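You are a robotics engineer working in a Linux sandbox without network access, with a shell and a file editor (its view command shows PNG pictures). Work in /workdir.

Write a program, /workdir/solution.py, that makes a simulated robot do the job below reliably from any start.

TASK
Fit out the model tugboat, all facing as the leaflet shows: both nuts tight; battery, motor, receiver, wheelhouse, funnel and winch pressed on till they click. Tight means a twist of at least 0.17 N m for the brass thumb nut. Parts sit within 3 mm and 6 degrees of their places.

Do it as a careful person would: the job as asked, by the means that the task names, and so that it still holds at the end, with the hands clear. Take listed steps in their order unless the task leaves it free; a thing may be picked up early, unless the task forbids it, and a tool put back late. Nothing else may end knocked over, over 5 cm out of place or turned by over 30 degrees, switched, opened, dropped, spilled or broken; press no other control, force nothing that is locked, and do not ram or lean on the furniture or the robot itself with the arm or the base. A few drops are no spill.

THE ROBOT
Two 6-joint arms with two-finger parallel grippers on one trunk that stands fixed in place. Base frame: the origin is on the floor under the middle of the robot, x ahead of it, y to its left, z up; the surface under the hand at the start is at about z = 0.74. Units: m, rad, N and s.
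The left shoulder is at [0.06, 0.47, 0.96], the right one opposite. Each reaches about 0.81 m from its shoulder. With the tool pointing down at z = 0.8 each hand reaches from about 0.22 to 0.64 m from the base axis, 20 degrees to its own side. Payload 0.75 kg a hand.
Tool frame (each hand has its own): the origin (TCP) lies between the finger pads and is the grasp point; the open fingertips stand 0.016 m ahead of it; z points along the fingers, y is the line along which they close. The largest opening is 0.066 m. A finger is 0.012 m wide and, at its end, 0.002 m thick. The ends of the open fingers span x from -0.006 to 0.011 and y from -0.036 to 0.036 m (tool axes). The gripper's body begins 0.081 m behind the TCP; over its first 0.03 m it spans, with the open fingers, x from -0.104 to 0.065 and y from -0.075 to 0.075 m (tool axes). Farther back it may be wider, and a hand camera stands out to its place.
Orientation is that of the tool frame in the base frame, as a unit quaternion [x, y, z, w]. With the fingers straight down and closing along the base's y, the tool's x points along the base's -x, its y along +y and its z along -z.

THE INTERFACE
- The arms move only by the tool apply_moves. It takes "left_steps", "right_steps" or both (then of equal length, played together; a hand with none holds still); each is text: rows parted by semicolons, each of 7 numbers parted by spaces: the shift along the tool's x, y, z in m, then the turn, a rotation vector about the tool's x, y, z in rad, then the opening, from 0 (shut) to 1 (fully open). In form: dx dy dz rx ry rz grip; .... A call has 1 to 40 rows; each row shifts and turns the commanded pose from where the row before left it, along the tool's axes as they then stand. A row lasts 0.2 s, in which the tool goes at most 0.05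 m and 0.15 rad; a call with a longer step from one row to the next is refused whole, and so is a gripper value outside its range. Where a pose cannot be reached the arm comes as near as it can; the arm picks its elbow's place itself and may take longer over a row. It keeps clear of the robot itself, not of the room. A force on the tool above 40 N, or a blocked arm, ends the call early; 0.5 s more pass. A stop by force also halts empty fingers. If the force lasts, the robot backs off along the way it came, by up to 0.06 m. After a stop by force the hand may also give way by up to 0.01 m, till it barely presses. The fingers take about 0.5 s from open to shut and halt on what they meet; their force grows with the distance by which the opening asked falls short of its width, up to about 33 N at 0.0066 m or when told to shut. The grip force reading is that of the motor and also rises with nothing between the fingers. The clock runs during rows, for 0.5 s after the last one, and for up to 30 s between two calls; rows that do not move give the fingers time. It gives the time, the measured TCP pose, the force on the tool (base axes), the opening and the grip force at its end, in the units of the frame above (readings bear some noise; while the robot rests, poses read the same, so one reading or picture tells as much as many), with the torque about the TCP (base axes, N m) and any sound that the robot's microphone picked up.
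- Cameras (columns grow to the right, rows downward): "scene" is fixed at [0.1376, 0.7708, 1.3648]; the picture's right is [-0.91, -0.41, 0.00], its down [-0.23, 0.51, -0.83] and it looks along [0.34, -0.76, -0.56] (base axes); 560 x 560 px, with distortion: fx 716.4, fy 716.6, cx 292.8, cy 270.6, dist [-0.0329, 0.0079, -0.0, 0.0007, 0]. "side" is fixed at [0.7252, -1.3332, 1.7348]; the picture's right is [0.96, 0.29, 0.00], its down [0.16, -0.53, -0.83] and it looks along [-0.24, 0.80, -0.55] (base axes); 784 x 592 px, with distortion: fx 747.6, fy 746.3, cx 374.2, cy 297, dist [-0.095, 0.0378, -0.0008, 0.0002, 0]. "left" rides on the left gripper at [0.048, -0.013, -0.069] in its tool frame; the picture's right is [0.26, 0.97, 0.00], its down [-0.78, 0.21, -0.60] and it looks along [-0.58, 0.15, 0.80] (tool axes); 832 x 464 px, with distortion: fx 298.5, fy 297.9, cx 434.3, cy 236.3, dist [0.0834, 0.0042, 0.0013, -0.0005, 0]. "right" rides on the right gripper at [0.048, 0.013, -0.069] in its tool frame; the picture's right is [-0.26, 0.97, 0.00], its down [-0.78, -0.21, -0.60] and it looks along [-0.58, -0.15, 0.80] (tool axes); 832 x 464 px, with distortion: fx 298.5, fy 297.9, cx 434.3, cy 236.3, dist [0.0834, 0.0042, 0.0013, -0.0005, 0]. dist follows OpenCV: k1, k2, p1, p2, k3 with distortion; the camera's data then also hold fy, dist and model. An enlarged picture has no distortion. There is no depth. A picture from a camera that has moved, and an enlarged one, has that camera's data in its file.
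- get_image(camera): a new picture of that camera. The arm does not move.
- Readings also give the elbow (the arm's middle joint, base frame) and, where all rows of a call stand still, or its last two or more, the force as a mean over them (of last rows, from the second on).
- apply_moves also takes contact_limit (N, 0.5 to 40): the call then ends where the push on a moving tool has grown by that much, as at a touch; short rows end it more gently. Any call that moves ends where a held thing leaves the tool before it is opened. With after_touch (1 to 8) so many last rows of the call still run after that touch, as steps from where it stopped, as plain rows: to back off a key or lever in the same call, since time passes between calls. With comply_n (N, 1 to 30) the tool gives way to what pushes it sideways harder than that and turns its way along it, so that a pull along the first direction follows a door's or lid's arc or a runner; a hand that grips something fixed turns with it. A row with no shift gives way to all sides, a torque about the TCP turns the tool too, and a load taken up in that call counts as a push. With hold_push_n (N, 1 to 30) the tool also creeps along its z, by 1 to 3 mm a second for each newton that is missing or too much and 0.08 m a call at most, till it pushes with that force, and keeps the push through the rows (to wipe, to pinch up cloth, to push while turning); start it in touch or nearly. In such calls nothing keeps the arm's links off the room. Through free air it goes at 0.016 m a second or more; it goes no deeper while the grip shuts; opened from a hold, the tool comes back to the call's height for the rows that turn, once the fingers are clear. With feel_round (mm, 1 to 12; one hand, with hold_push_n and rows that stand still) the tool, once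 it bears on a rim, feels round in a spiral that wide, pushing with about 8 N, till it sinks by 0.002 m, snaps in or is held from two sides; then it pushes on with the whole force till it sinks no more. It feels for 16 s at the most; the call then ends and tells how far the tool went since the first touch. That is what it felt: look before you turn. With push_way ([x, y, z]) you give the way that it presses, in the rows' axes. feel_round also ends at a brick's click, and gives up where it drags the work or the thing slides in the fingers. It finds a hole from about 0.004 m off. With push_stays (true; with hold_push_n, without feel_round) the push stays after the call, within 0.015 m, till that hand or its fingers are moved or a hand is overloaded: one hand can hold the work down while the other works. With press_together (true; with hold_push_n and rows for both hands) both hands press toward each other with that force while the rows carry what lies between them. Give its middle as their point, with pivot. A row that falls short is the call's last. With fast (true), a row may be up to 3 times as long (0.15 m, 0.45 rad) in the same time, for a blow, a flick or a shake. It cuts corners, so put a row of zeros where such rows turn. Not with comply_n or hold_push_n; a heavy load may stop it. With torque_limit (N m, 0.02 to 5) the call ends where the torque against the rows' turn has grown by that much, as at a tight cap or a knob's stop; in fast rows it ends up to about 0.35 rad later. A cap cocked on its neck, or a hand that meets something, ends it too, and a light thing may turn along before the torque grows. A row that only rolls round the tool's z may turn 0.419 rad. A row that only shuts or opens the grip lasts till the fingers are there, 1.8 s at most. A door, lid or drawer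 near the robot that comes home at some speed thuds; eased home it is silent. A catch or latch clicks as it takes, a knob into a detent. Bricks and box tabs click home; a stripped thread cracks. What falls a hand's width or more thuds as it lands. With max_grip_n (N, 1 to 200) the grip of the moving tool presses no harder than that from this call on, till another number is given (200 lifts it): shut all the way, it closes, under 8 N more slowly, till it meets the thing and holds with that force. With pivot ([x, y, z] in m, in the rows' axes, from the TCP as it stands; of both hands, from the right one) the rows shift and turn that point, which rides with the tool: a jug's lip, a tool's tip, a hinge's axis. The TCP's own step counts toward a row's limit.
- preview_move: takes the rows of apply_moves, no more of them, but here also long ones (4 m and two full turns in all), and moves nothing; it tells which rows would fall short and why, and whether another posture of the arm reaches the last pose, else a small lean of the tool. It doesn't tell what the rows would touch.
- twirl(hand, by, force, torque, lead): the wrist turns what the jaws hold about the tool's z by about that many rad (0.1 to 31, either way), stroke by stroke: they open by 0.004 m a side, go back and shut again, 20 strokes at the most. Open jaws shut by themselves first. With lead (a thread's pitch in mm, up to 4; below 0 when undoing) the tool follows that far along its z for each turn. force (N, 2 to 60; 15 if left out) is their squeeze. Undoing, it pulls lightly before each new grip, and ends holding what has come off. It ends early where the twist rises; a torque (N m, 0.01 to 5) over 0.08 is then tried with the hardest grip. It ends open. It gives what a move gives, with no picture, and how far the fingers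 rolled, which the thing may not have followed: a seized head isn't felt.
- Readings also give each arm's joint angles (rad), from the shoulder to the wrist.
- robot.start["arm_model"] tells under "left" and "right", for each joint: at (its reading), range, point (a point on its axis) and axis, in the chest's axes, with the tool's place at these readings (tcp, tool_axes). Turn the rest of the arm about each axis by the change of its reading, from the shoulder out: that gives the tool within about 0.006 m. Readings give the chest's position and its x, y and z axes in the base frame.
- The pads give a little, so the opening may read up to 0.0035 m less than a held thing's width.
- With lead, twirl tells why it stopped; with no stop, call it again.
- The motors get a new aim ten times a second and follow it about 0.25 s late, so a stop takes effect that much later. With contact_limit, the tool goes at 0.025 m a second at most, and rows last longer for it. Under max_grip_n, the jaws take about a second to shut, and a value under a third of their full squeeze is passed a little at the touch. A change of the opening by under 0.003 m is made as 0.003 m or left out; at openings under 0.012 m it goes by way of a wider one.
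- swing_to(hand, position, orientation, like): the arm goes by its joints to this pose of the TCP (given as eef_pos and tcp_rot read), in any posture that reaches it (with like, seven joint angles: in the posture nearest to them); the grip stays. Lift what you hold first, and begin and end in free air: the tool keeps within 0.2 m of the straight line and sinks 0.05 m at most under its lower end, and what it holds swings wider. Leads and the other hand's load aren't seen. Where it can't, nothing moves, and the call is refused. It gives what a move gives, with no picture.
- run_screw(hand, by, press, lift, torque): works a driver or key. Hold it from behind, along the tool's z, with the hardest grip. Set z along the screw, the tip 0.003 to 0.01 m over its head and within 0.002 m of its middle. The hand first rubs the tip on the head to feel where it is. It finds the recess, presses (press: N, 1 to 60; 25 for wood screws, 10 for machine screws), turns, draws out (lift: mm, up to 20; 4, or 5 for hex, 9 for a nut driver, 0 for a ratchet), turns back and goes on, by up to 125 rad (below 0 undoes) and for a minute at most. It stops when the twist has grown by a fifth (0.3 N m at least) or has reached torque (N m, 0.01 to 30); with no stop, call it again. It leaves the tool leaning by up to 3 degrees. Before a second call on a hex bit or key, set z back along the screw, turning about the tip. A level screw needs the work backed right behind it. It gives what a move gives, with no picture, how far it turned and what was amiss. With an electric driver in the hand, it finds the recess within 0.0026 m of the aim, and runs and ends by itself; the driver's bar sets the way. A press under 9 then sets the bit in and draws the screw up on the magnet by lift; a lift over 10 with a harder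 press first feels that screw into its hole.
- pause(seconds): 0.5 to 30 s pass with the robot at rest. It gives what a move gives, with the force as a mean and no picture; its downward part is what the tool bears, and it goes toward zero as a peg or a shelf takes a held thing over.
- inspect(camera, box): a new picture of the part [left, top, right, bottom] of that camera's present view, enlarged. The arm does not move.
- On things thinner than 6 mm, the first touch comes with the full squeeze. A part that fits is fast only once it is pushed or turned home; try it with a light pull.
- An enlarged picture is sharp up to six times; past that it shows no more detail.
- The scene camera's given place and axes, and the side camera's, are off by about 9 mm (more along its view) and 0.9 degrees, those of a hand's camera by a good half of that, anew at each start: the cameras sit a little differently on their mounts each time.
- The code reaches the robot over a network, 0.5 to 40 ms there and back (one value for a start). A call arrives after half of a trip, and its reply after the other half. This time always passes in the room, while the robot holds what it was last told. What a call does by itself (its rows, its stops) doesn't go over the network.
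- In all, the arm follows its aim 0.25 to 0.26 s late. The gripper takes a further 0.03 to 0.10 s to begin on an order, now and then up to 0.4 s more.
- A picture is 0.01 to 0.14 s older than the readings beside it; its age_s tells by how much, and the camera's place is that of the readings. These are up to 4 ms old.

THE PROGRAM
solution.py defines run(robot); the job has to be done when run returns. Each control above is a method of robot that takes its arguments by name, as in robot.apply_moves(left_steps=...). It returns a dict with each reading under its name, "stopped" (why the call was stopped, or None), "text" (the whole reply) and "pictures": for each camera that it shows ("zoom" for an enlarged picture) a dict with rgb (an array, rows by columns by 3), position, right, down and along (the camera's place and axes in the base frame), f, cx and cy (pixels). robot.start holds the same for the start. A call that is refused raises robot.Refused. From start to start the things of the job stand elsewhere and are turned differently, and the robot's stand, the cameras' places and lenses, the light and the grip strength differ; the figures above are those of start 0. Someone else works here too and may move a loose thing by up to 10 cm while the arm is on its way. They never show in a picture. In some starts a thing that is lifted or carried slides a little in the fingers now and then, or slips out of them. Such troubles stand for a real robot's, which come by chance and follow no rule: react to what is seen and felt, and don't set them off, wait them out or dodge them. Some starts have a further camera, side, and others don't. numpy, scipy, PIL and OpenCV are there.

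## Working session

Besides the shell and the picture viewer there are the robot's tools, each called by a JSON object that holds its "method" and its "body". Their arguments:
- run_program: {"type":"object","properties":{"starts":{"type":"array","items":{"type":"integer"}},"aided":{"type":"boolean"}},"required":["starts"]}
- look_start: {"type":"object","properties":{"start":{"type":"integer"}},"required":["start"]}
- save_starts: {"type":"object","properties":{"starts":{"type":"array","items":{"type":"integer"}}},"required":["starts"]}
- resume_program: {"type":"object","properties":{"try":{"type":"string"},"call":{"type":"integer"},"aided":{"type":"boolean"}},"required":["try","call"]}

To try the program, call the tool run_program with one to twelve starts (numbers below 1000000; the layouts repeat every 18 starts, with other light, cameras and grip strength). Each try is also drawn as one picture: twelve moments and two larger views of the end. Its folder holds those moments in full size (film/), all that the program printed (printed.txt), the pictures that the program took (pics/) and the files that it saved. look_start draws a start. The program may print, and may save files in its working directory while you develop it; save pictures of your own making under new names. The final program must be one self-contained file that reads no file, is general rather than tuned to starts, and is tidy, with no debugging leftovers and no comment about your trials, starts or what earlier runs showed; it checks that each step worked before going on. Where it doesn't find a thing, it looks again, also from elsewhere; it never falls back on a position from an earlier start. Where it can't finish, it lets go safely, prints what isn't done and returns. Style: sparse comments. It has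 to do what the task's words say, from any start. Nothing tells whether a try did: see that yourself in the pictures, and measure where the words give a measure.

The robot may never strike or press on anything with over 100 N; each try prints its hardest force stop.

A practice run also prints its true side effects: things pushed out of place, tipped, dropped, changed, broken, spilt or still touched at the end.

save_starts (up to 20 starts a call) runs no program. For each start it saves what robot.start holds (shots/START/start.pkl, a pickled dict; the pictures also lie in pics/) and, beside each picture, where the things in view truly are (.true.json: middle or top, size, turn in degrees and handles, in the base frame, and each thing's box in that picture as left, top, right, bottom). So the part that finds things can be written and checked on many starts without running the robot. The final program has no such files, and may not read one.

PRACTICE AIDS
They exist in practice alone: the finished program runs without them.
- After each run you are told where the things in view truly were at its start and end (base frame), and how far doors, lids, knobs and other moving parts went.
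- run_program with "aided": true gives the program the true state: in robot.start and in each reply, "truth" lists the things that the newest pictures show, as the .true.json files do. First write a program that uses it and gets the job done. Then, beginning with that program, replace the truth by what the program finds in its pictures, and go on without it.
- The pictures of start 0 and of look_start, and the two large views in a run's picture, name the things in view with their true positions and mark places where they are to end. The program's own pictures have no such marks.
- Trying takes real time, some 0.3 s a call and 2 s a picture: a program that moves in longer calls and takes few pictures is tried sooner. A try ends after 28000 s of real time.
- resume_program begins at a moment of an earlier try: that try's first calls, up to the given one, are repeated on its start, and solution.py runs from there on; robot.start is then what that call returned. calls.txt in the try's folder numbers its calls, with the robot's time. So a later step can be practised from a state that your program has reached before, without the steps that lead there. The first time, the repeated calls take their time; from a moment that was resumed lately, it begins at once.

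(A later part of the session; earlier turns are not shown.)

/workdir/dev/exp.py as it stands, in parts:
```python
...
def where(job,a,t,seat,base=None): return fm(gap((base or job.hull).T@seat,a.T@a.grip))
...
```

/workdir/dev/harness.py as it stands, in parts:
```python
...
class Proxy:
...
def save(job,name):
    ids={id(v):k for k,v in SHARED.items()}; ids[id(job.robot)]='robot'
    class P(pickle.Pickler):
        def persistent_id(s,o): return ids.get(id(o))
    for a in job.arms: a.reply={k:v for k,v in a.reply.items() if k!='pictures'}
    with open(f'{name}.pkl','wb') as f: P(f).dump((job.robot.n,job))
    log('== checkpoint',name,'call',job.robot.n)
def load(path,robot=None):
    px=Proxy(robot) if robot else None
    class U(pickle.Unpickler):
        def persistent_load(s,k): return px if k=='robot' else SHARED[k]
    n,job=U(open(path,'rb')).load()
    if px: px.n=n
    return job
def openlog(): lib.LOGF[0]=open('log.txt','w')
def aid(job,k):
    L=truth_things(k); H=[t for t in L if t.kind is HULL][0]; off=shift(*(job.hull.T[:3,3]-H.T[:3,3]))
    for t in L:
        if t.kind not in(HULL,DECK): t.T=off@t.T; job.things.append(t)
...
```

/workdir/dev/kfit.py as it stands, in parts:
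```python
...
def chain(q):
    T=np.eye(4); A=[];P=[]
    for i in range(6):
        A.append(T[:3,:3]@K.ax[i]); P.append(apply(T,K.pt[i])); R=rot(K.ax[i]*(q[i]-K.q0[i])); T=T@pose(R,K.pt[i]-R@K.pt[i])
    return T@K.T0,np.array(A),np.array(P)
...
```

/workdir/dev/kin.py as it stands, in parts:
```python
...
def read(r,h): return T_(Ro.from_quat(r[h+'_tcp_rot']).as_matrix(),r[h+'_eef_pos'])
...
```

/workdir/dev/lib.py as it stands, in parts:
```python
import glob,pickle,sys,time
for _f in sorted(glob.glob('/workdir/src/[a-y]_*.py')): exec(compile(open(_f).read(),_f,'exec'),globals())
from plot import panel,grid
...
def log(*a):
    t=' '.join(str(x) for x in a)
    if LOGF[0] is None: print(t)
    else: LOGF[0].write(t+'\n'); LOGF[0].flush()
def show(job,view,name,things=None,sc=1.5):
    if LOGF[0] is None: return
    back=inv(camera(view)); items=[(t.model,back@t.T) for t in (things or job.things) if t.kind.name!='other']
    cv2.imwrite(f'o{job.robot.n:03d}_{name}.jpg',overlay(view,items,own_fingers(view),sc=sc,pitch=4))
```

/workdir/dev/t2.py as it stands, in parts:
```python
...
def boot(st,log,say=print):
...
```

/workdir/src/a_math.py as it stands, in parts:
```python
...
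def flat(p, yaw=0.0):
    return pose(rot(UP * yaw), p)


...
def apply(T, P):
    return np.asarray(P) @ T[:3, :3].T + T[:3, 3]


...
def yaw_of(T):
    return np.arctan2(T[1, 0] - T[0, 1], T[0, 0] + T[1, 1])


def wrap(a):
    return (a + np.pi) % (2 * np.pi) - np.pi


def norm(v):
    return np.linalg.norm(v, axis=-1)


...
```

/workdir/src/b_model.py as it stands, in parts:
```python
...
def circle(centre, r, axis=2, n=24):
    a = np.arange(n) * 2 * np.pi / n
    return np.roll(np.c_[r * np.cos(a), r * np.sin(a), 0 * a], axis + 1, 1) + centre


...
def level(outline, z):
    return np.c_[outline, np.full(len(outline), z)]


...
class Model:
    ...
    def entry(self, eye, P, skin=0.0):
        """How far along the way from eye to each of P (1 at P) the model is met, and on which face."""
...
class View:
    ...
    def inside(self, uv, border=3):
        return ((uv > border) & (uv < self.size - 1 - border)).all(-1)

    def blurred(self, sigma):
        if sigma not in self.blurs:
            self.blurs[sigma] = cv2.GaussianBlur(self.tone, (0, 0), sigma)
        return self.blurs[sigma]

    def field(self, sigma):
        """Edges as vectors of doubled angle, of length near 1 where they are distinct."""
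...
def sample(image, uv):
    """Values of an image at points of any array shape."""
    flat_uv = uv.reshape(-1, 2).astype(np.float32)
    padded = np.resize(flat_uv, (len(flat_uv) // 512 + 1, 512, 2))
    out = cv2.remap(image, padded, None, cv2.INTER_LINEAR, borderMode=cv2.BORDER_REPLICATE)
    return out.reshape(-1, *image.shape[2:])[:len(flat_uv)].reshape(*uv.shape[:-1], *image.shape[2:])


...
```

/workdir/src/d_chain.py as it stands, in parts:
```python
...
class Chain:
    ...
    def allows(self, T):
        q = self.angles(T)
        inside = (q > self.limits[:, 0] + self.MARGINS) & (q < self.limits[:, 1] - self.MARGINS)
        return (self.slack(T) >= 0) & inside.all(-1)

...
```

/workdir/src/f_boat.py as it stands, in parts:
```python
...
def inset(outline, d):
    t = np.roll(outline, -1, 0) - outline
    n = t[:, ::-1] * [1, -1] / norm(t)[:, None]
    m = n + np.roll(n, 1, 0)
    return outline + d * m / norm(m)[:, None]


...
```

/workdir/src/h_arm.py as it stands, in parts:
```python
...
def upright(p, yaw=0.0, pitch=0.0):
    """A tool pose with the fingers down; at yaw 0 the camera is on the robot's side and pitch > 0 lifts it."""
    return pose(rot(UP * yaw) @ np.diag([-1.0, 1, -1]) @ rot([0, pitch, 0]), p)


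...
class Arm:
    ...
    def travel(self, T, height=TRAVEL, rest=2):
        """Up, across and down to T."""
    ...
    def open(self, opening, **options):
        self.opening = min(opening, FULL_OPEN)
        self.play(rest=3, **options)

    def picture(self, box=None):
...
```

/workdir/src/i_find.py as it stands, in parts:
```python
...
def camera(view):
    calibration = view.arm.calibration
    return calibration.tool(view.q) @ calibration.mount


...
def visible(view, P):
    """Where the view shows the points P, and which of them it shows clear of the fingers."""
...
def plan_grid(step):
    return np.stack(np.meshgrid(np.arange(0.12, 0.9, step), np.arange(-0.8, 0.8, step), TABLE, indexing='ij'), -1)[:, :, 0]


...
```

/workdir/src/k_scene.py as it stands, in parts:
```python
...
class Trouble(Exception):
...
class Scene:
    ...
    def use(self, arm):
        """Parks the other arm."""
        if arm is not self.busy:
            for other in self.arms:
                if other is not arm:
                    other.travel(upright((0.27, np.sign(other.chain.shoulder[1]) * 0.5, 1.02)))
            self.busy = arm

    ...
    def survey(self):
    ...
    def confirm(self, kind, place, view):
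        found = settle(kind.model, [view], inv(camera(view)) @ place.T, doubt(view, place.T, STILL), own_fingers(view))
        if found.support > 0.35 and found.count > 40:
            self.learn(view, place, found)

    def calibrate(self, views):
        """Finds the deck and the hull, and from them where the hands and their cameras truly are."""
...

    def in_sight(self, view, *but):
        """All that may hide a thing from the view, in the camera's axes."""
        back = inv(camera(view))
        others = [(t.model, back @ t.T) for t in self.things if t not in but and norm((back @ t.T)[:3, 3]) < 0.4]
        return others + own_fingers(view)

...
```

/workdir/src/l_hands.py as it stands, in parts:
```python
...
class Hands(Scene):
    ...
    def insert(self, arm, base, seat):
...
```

View /workdir/v/a.png

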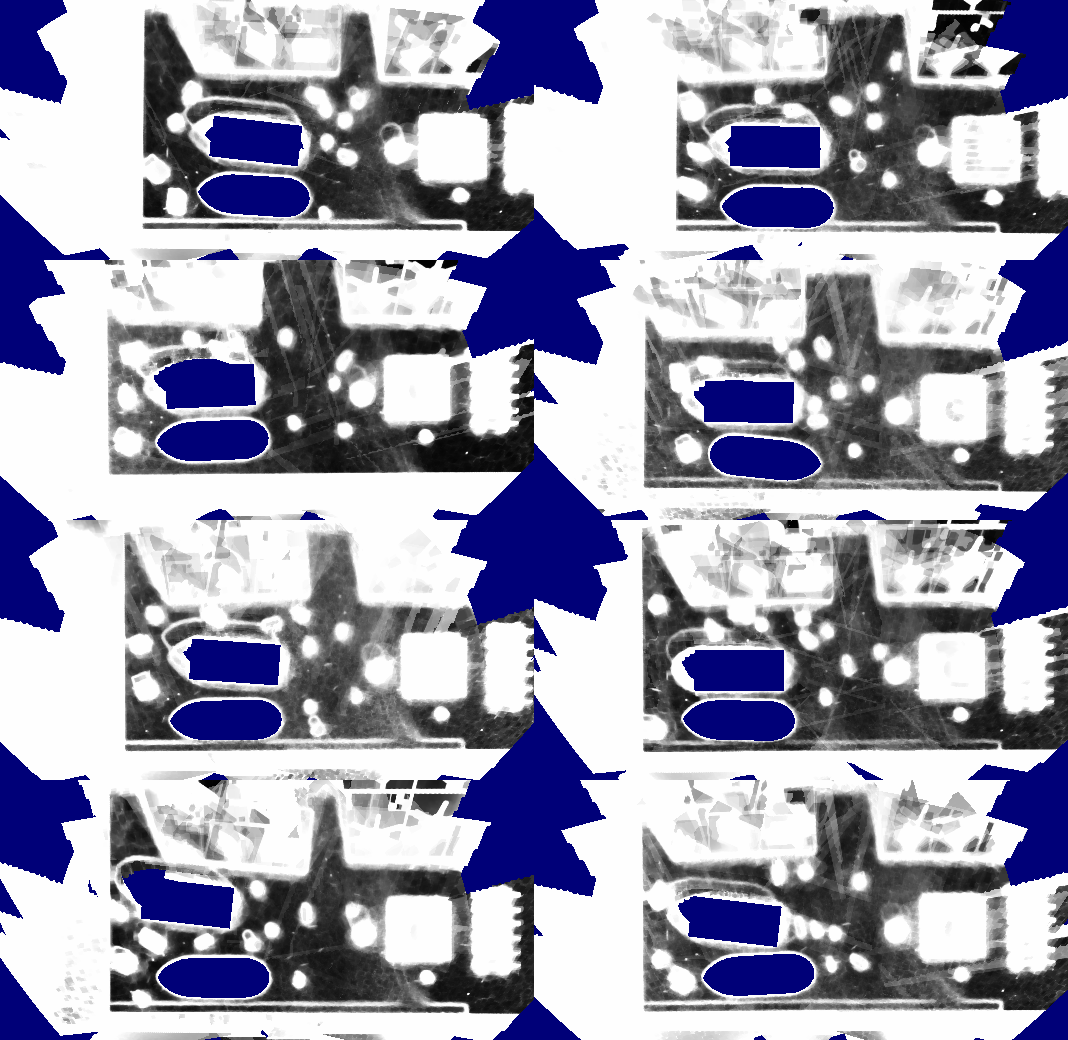

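```bash
cd /workdir; cat > src/ia_recognise.py <<'E'


# ---------------------------------------------------------------- telling the loose parts apart

CELL, DOT, SKETCH, BEARINGS = 3 * MM, 2 * MM, 21, 36


def unhidden(view, P, things):
    uv, shown = visible(view, P)
    for thing in things:
        back = inv(thing.T)
        shown[shown] = thing.model.entry(apply(back, camera(view)[:3, 3]), apply(back, P[shown]), 4 * MM)[0] > 1
    return uv, shown


def worth(view, P, things):
    """How good a look the view has at the points P."""
    uv, shown = unhidden(view, P, things)
    sight = camera(view)[:3, 3] - P
    steep = sight[..., 2] / norm(sight)
    return uv, shown * (steep > 0.45) * steep ** 2 * 0.3 / np.maximum(norm(sight), 0.2)


def oddness(tone):
    light = tone.mean(-1)
    return np.hypot(norm(tone - light[..., None]) / 0.13, light / np.where(light > 0, 0.4, 0.6))


def find_ground(view, things):
    """Gives the view its tones relative to the bare table's, and how unlike bare table each pixel is."""
    P = plan_grid(0.01)
    uv, shown = unhidden(view, P[(P[..., 0] > 0.22) & (P[..., 0] < 0.66) & (np.abs(P[..., 1]) < 0.38)], things)
    tone, edges = view.blurred(1.0), norm(view.field(0))
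    ground = np.median(sample(tone, uv[shown]), 0) if shown.sum() > 20 else np.log(np.add(TABLE_GREY, 24))
    small, busy = (cv2.resize(a, None, fx=0.125, fy=0.125, interpolation=cv2.INTER_AREA) for a in (tone, edges))
    for _ in range(3):
        weight = np.float32((busy < 0.1) & (oddness(small - ground) < 0.7))[..., None] + 1e-4
        ground = (cv2.GaussianBlur(weight * small + 1e-3 * ground, (0, 0), 6)
                  / (cv2.GaussianBlur(weight, (0, 0), 6)[..., None] + 1e-3))
    view.relative = tone - cv2.resize(np.float32(ground), tuple(view.size))
    odd = np.minimum(np.maximum(oddness(view.relative) ** 2, 3 * edges), 1)
    view.clutter = cv2.morphologyEx(np.float32(odd), cv2.MORPH_CLOSE, np.ones((9, 9)))


def clutter_map(views, things):
    """The share of the views in which each cell of the table is not bare, and how well the cell is seen."""
    total, weights = 0, 0
    for view in views:
        uv, weight = worth(view, plan_grid(CELL) + UP * 4 * MM, things)
        total, weights = total + weight * sample(view.clutter, uv), weights + weight
    return (total + 1e-3) / (weights + 1e-3), weights


def screen(middle, sight, half):
    """A square of dots facing along the sight, and its axes."""
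    right = np.cross(UP, sight) / norm(np.cross(UP, sight))
    axes = np.array([np.cross(sight, right), right])
    return middle + (np.indices((2 * half + 1,) * 2).transpose(1, 2, 0) - half) @ axes * DOT, axes


def traits(tone):
    """Hue, lightness and edges of a small picture, each kept within bounds."""
    tone = cv2.GaussianBlur(np.float32(tone), (0, 0), 0.6)
    hue = tone[..., :3] @ np.array([[0.7, -0.4], [0, 0.8], [-0.7, -0.4]])
    light = tone[..., :3].mean(2)
    gx, gy = np.gradient(tone, axis=(0, 1))
    xx, yy, xy = (gx * gx).sum(2), (gy * gy).sum(2), (gx * gy).sum(2)
    edges = np.dstack([xx - yy, 2 * xy]) / (xx + yy + 0.09 ** 2)[..., None]
    return np.float32(np.dstack([hue / np.hypot(norm(hue), 0.3)[..., None], 0.6 * light / np.hypot(light, 0.6), edges]))


@functools.cache
def sketches(model, slope):
    """The traits of a model seen from each bearing at a slope, and the dots that tell of it."""
    looks, windows = [], []
    for bearing in np.arange(BEARINGS) * 2 * np.pi / BEARINGS:
        sight = rot(UP * bearing) @ [np.cos(slope), 0, np.sin(slope)]
        dots = screen(UP * 15 * MM, sight, SKETCH)[0]
        t, face = (a.reshape(dots.shape[:2]) for a in model.entry(UP * 15 * MM + 0.3 * sight, dots.reshape(-1, 3)))
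        hit = np.isfinite(t)
        looks.append(traits(np.dstack([model.tones[face] - np.log(np.add(TABLE_GREY, 24)), 0 * hit + 0.4]) * hit[..., None]))
        windows.append(cv2.dilate(np.float32(hit), cv2.getStructuringElement(cv2.MORPH_ELLIPSE, (9, 9))))
    looks, windows = np.array(looks), np.array(windows)
    return looks.reshape(BEARINGS, -1), (looks ** 2).sum(3).reshape(BEARINGS, -1), windows.reshape(BEARINGS, -1)


def likeness(models, views, spots, things):
    """For spots close together: how much each model, at each yaw, looks like what the views show."""
    middle = spots.mean(0) + UP * 15 * MM
    near = middle + box(-12, 12, -12, 12, -12, 0) * MM
    ranked = sorted(((worth(view, near, things)[1].mean(), i) for i, view in enumerate(views)), reverse=True)
    total, weights = np.zeros((len(spots), len(models), BEARINGS)), 0.03
    for weight, i in ranked[:5]:
        if weight <= 0.2 * ranked[0][0]:
            break
        sight = camera(views[i])[:3, 3] - middle
        dots, axes = screen(middle, sight / norm(sight), SKETCH + 12)
        uv, shown = unhidden(views[i], dots - sight / norm(sight) * 5 * MM, things)
        seen = traits(sample(views[i].relative, visible(views[i], dots)[0])) * shown[..., None]
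        corners = np.round((spots - spots.mean(0)) @ axes.T / DOT).astype(int).clip(-12, 12) + 12
        seen, power, shown = (np.array([a[r:r + 2 * SKETCH + 1, c:c + 2 * SKETCH + 1].ravel() for r, c in corners])
                              for a in (seen, (seen ** 2).sum(2), np.float32(shown)))
        slope = min(round(np.arcsin(sight[2] / norm(sight)) / DEG / 10) * 10, 88) * DEG
        order = (round(np.arctan2(sight[1], sight[0]) / (2 * np.pi) * BEARINGS) - np.arange(BEARINGS)) % BEARINGS
        for k, model in enumerate(models):
            looks, powers, windows = sketches(model, slope)
            due = shown @ powers.T
            share = weight * (due / powers.sum(1)) ** 2
            alike = seen @ looks.T / np.sqrt((due + 1) * (power @ windows.T + 0.15 * due + 1))
            total[:, k] += (share * alike)[:, order]
            weights = weights + np.eye(len(models))[k][:, None] * share[:, None, order]
    return total / weights


def recognise(kinds, views, spots, things):
    """Candidates among the spots, the likeliest first: (likeness, kind, pose)."""
    tiles = np.unique(spots // 0.03, axis=0, return_inverse=True)[1].ravel()
    found = []
    for tile in set(tiles):
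        group = spots[tiles == tile]
        score = likeness([kind.model for kind in kinds], views, group, things)
        for k, kind in enumerate(kinds):
            spot, yaw = np.unravel_index(score[:, k].argmax(), score[:, k].shape)
            found.append((score[spot, k, yaw], kind, flat(group[spot], yaw * 2 * np.pi / BEARINGS)))
    return sorted(found, key=lambda f: -f[0])
E
sed -i "s#\[a-y\]_\*.py#[a-y]*_*.py#" dev/lib.py
cat > dev/d4.py <<'E'
from harness import *
SMALL=[k for k in KINDS if k is not DECK]
def spots_of(job,views):
    c,w=clutter_map(views,job.things); P=plan_grid(CELL)
    bare=np.uint8((c<.5)&(w>.02)); busy=(c>.7)&(w>.02)
    ring=cv2.blur(np.float32(busy),(31,31))
    ok=busy&(ring<.62)&(P[...,0]>.2)&(P[...,0]<.78)&(abs(P[...,1])<.56)&(cv2.blur(np.float32(busy),(5,5))>.7)
    return P[ok],ok,c
for d in sys.argv[1:]:
    k=int(d.split('start')[1]); job=load(f'runs/{d}/boot.pkl'); t0=time.time()
    for v in job.views: find_ground(v,job.things)
    S,ok,c=spots_of(job,job.views); t1=time.time()
    F=recognise(SMALL,job.views,S,job.things); t2=time.time()
    base=list(job.things); aid(job,k); out=[]
    for t in job.things:
        if t.kind not in SMALL: continue
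        near=[f for f in F if norm((f[2]-t.T)[:2,3])<.012]; own=[f for f in near if f[1] is t.kind]; rival=[f for f in near if f[1] is not t.kind]
        if not own: out.append(t.kind.name[:3]+':MISS'); continue
        e=min(abs(wrap(yaw_of(own[0][2])-yaw_of(t.T)-a)) for a in t.kind.turns)/DEG
        fa=[f for f in F if f[1] is t.kind and all(norm((f[2]-u.T)[:2,3])>.025 for u in job.things if u.kind in SMALL)]
        out.append('%s %.2f/%.2f%s/%.2f%s'%(t.kind.name[:3],own[0][0],rival[0][0],rival[0][1].name[:2],fa[0][0],' YAW%d'%e if e>12 else ''))
    print(k,len(S),'%.0f+%.0fs'%(t1-t0,t2-t1),' | '.join(sorted(out)),flush=True)
E
cd runs; L=$(ls -d 018_start*); cd ..; python3 dev/d4.py $L
```

```text
0 7217 3+20s bal 0.50/0.31mo/0.43 | bal 0.53/0.34mo/0.43 | bat 0.75/0.43th/0.42 | fun 0.73/0.45th/0.39 | mot 0.60/0.34ba/0.37 | rec 0.75/0.48th/0.43 | ser 0.63/0.21mo/0.18 | thu 0.53/0.37wi/0.40 | thu 0.74/0.44wi/0.40 | whe 0.56/0.20mo/0.26 | win 0.68/0.46re/0.35
1 6254 3+16s bal 0.47/0.27re/0.45 | bal 0.54/0.33mo/0.45 | bat 0.78/0.48th/0.41 | fun 0.54/0.33re/0.36 | mot 0.51/0.31re/0.38 | rec 0.79/0.50th/0.42 | ser 0.70/0.30ba/0.19 | thu 0.65/0.42wi/0.39 | thu 0.81/0.48re/0.39 | whe:MISS | win 0.68/0.46re/0.35
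2 6777 3+16s bal 0.52/0.28mo/0.46 | bal 0.53/0.29mo/0.46 | bat:MISS | fun 0.26/0.32re/0.43 | mot 0.59/0.37ba/0.38 | rec 0.76/0.48th/0.49 | ser 0.65/0.16fu/0.24 | thu 0.75/0.44wi/0.73 | thu 0.75/0.50re/0.73 | whe:MISS | win 0.65/0.45re/0.50
3 6493 3+16s bal 0.54/0.26mo/0.39 | bal 0.61/0.33wi/0.39 | bat:MISS | fun 0.68/0.40re/0.41 | mot 0.26/0.27re/0.34 YAW13 | rec 0.77/0.50th/0.47 | ser 0.45/0.19ba/0.22 YAW29 | thu 0.56/0.35fu/0.73 | thu 0.75/0.43re/0.73 | whe 0.57/0.19ba/0.23 | win 0.58/0.44re/0.44
4 6776 3+18s bal 0.52/0.29mo/0.40 | bal 0.55/0.31wi/0.40 | bat:MISS | fun 0.73/0.46th/0.43 | mot:MISS | rec 0.68/0.49th/0.48 | ser 0.66/0.24wi/0.21 | thu 0.60/0.36fu/0.74 | thu 0.78/0.49re/0.74 | whe:MISS | win 0.64/0.45re/0.47
5 6727 3+18s bal 0.46/0.32wi/0.39 | bal 0.56/0.30re/0.39 | bat:MISS | fun 0.53/0.32re/0.45 | mot 0.55/0.41ba/0.36 | rec 0.79/0.49th/0.47 | ser 0.60/0.17ba/0.20 | thu 0.59/0.40wi/0.70 | thu 0.75/0.45wi/0.70 | whe 0.51/0.21ba/0.25 | win 0.61/0.48re/0.46
6 6415 3+16s bal 0.51/0.26wi/0.45 | bal 0.54/0.34mo/0.45 | bat:MISS | fun 0.74/0.49th/0.44 | mot 0.50/0.32wi/0.37 | rec 0.78/0.50th/0.48 | ser 0.71/0.21wi/0.21 | thu 0.60/0.38wi/0.75 | thu 0.73/0.48re/0.75 | whe 0.34/0.32ba/0.26 | win 0.68/0.48re/0.47
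7 6469 3+17s bal 0.49/0.26mo/0.34 | bal 0.53/0.26mo/0.34 | bat 0.75/0.37wh/0.45 | fun 0.61/0.37re/0.42 | mot 0.30/0.39wi/0.34 | rec 0.75/0.48th/0.49 | ser 0.65/0.15mo/0.20 | thu 0.73/0.46re/0.73 | thu 0.80/0.51re/0.73 | whe 0.59/0.22ba/0.27 | win 0.64/0.48re/0.46
8 6615 3+18s bal 0.52/0.28wi/0.42 | bal 0.53/0.32wi/0.42 | bat:MISS | fun 0.75/0.49th/0.40 | mot 0.55/0.35re/0.36 | rec 0.76/0.49th/0.45 | ser 0.53/0.22fu/0.18 | thu 0.63/0.39wi/0.66 | thu 0.78/0.50re/0.66 | whe 0.52/0.25ba/0.27 | win 0.63/0.46re/0.42
```

```bash
cd /workdir; python3 - <<'E'
s=open('src/ia_recognise.py').read()
s=s.replace('''def screen(middle, sight, half):''','''def disc(diameter):
    return cv2.getStructuringElement(cv2.MORPH_ELLIPSE, (int(diameter / CELL) | 1,) * 2)


def broad(mask, diameter):
    return cv2.morphologyEx(np.uint8(mask), cv2.MORPH_OPEN, disc(diameter)) > 0


def distance(mask):
    """From each cell to the mask's edge; below 0 inside."""
    return (cv2.distanceTransform(np.uint8(~mask), cv2.DIST_L2, 5) - cv2.distanceTransform(np.uint8(mask), cv2.DIST_L2, 5)) * CELL


def clearance(things, P):
    return np.min([t.model.room(apply(inv(t.T), P)) for t in things], 0)


class Table:
    """The table top, and what else than the known things stands on it."""

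    LOW, SLOPE = 0.085, 1.8

    def __init__(self, views, things):
        P = plan_grid(CELL)
        share, weight = clutter_map(views, things)
        known = clearance(things, P + UP * 2 * MM) < 12 * MM
        labels = cv2.connectedComponents(np.uint8(~broad(share > 0.6, 0.014) | known), connectivity=4)[1]
        bare = labels == np.bincount(labels[known]).argmax()
        top = np.zeros(bare.shape, np.uint8)
        cv2.fillConvexPoly(top, np.int32(cv2.boxPoints(cv2.minAreaRect(cv2.findNonZero(np.uint8(broad(bare, 0.03)))))), 1)
        self.corner = P[0, 0, :2]
        self.edge = -distance(top > 0)
        self.other = distance(broad(~bare & (top > 0), 0.03))
        self.spots = P[(self.edge > 0) & (weight > 0.02) & broad(share > 0.65, 0.009) & ~broad(~bare, 0.11)]

    def at(self, grid, P):
        return sample(grid, ((P[..., :2] - self.corner) / CELL)[..., ::-1])

    def room(self, P):
        """Level distance from the other things, which are taken to be the taller the broader they are."""
        height = P[..., 2] - TABLE
        return self.at(self.other, P) + (height > self.LOW) * height / self.SLOPE


def screen(middle, sight, half):''')
s=s.replace('''def recognise(kinds''','''def has_bore(views, T, things):
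    """Tells a thumb nut from a domed one by the dark hole in its top."""
    centres = apply(T, level(np.indices((7, 7)).reshape(2, -1).T - 3, 16) * MM)
    total, weights = 0, 1e-3
    for view in views:
        uv, weight = worth(view, centres, things)
        if weight.min() > 0:
            light = view.relative.mean(2)
            around = sample(light, visible(view, centres[:, None] + circle(0, 7 * MM, n=10))[0])
            total += weight.mean() * np.clip((around.min(1) - sample(light, uv)).max(), 0, 0.4)
            weights += weight.mean()
    log('bore', np.round(T[:2, 3], 3), round(total / weights, 2))
    return total / weights > 0.15


def recognise(kinds''')
open('src/ia_recognise.py','w').write(s)
s=open('src/k_scene.py').read()
s=s.replace('''    def in_sight(self''','''    def look_at(self, spot, earlier=()):
        """A steep, clear view of a spot, from elsewhere than the earlier ones."""
        options = []
        for arm in self.arms:
            mount = arm.calibration.mount
            for yaw, pitch in itertools.product(range(0, 360, 20), range(-50, 21, 10)):
                T = upright((0, 0, 0), yaw * DEG, pitch * DEG)
                eye, sight = apply(T, mount[:3, 3]), T[:3, :3] @ mount[:3, :3] @ (0, -0.2, 1)
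                T[:3, 3] = spot - eye + sight * (TRAVEL + eye[2] - spot[2]) / sight[2]
                eye += T[:3, 3]
                if arm.chain.allows(T):
                    back = inv(self.hull.T)
                    hidden = np.isfinite(HULL.model.entry(apply(back, eye), apply(back, spot[None]), 0.02)[0][0])
                    used = sum(np.exp(-norm(camera(view)[:3, 3] - eye) / 0.06) for view in earlier)
                    options.append((-sight[2] / norm(sight) - 0.3 * hidden - 0.3 * used + 0.03 * (arm is self.busy), arm, T))
        if not options:
            raise Trouble('a place is out of sight')
        _, arm, T = max(options, key=lambda o: o[0])
        self.use(arm)
        arm.opening = FULL_OPEN
        arm.travel(T)
        view = arm.picture()
        find_ground(view, self.things)
        return view

    def look_round_hull(self, views):
        ring = apply(self.hull.T, level(inset(OUTLINE, -45)[::2], 5) * MM)
        for _ in range(4):
            seen = sum(worth(view, ring, self.things)[1] for view in views)
            log('seen', np.round(seen, 1))
            if seen.min() < 1.4:
                views.append(self.look_at(ring[seen.argmin()], views))
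                self.confirm(HULL, self.sightings[-1].place, views[-1])

    def in_sight(self''')
open('src/k_scene.py','w').write(s)
E
cat > solution.py <<'E'
import sys; sys.path.insert(0,'/workdir/dev')
from harness import *
def run(robot):
    openlog(); t0=time.time(); job=Hands(Proxy(robot)); job.views=job.survey(); job.calibrate(job.views)
    for v in job.views: find_ground(v,job.things)
    job.look_round_hull(job.views)
    log('time',time.time()-t0); save(job,'boot')
E
cat > dev/d5.py <<'E'
from harness import *
job=load('runs/018_start2/boot.pkl')
ring = apply(job.hull.T, level(inset(OUTLINE, -45)[::2], 5) * MM)
print(np.round(sum(worth(view, ring, job.things)[1] for view in job.views),1))
class Stop(Exception): pass
for a in job.arms: a.travel=lambda T,a=a:print(a.side,np.round(T[:3,3],3),np.round((T@a.calibration.mount)[:3,3],3),np.round(T[:3,2],2)); a.picture=lambda:job.views[0]
for p in ring[::2]: print(np.round(p,3),end=' '); job.busy=None; job.use=lambda a:0; job.look_at(p,job.views)
E
python3 dev/d5.py
```

```text
[2.4 1.8 0.8 1.8 1.  1.2 1.8 3.8 5.1 6.3 6.9 2.6 5.6 4.6 3.5]
[0.51  0.38  0.745] left [0.528 0.424 0.96 ] [0.544 0.45  1.03 ] [ 0.13  0.11 -0.98]
[0.588 0.326 0.745] left [0.606 0.339 0.96 ] [0.624 0.337 1.034] [ 0.26 -0.22 -0.94]
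[0.617 0.224 0.745] left [0.635 0.238 0.96 ] [0.653 0.235 1.034] [ 0.26 -0.22 -0.94]
[0.601 0.006 0.745] right [ 0.514 -0.097  0.96 ] [ 0.47  -0.141  1.024] [ 0.09  0.15 -0.98]
[ 0.496 -0.033  0.745] right [ 0.515 -0.039  0.96 ] [ 0.539 -0.029  1.046] [ 0.17  0.3  -0.94]
[0.424 0.052 0.745] left [0.457 0.087 0.96 ] [0.48  0.106 1.03 ] [ 0.16  0.06 -0.98]
[0.419 0.272 0.745] left [0.411 0.359 0.96 ] [0.408 0.4   1.024] [ 0.  0. -1.]
[0.465 0.357 0.745] left [0.467 0.405 0.96 ] [0.473 0.435 1.03 ] [ 0.09  0.15 -0.98]
```

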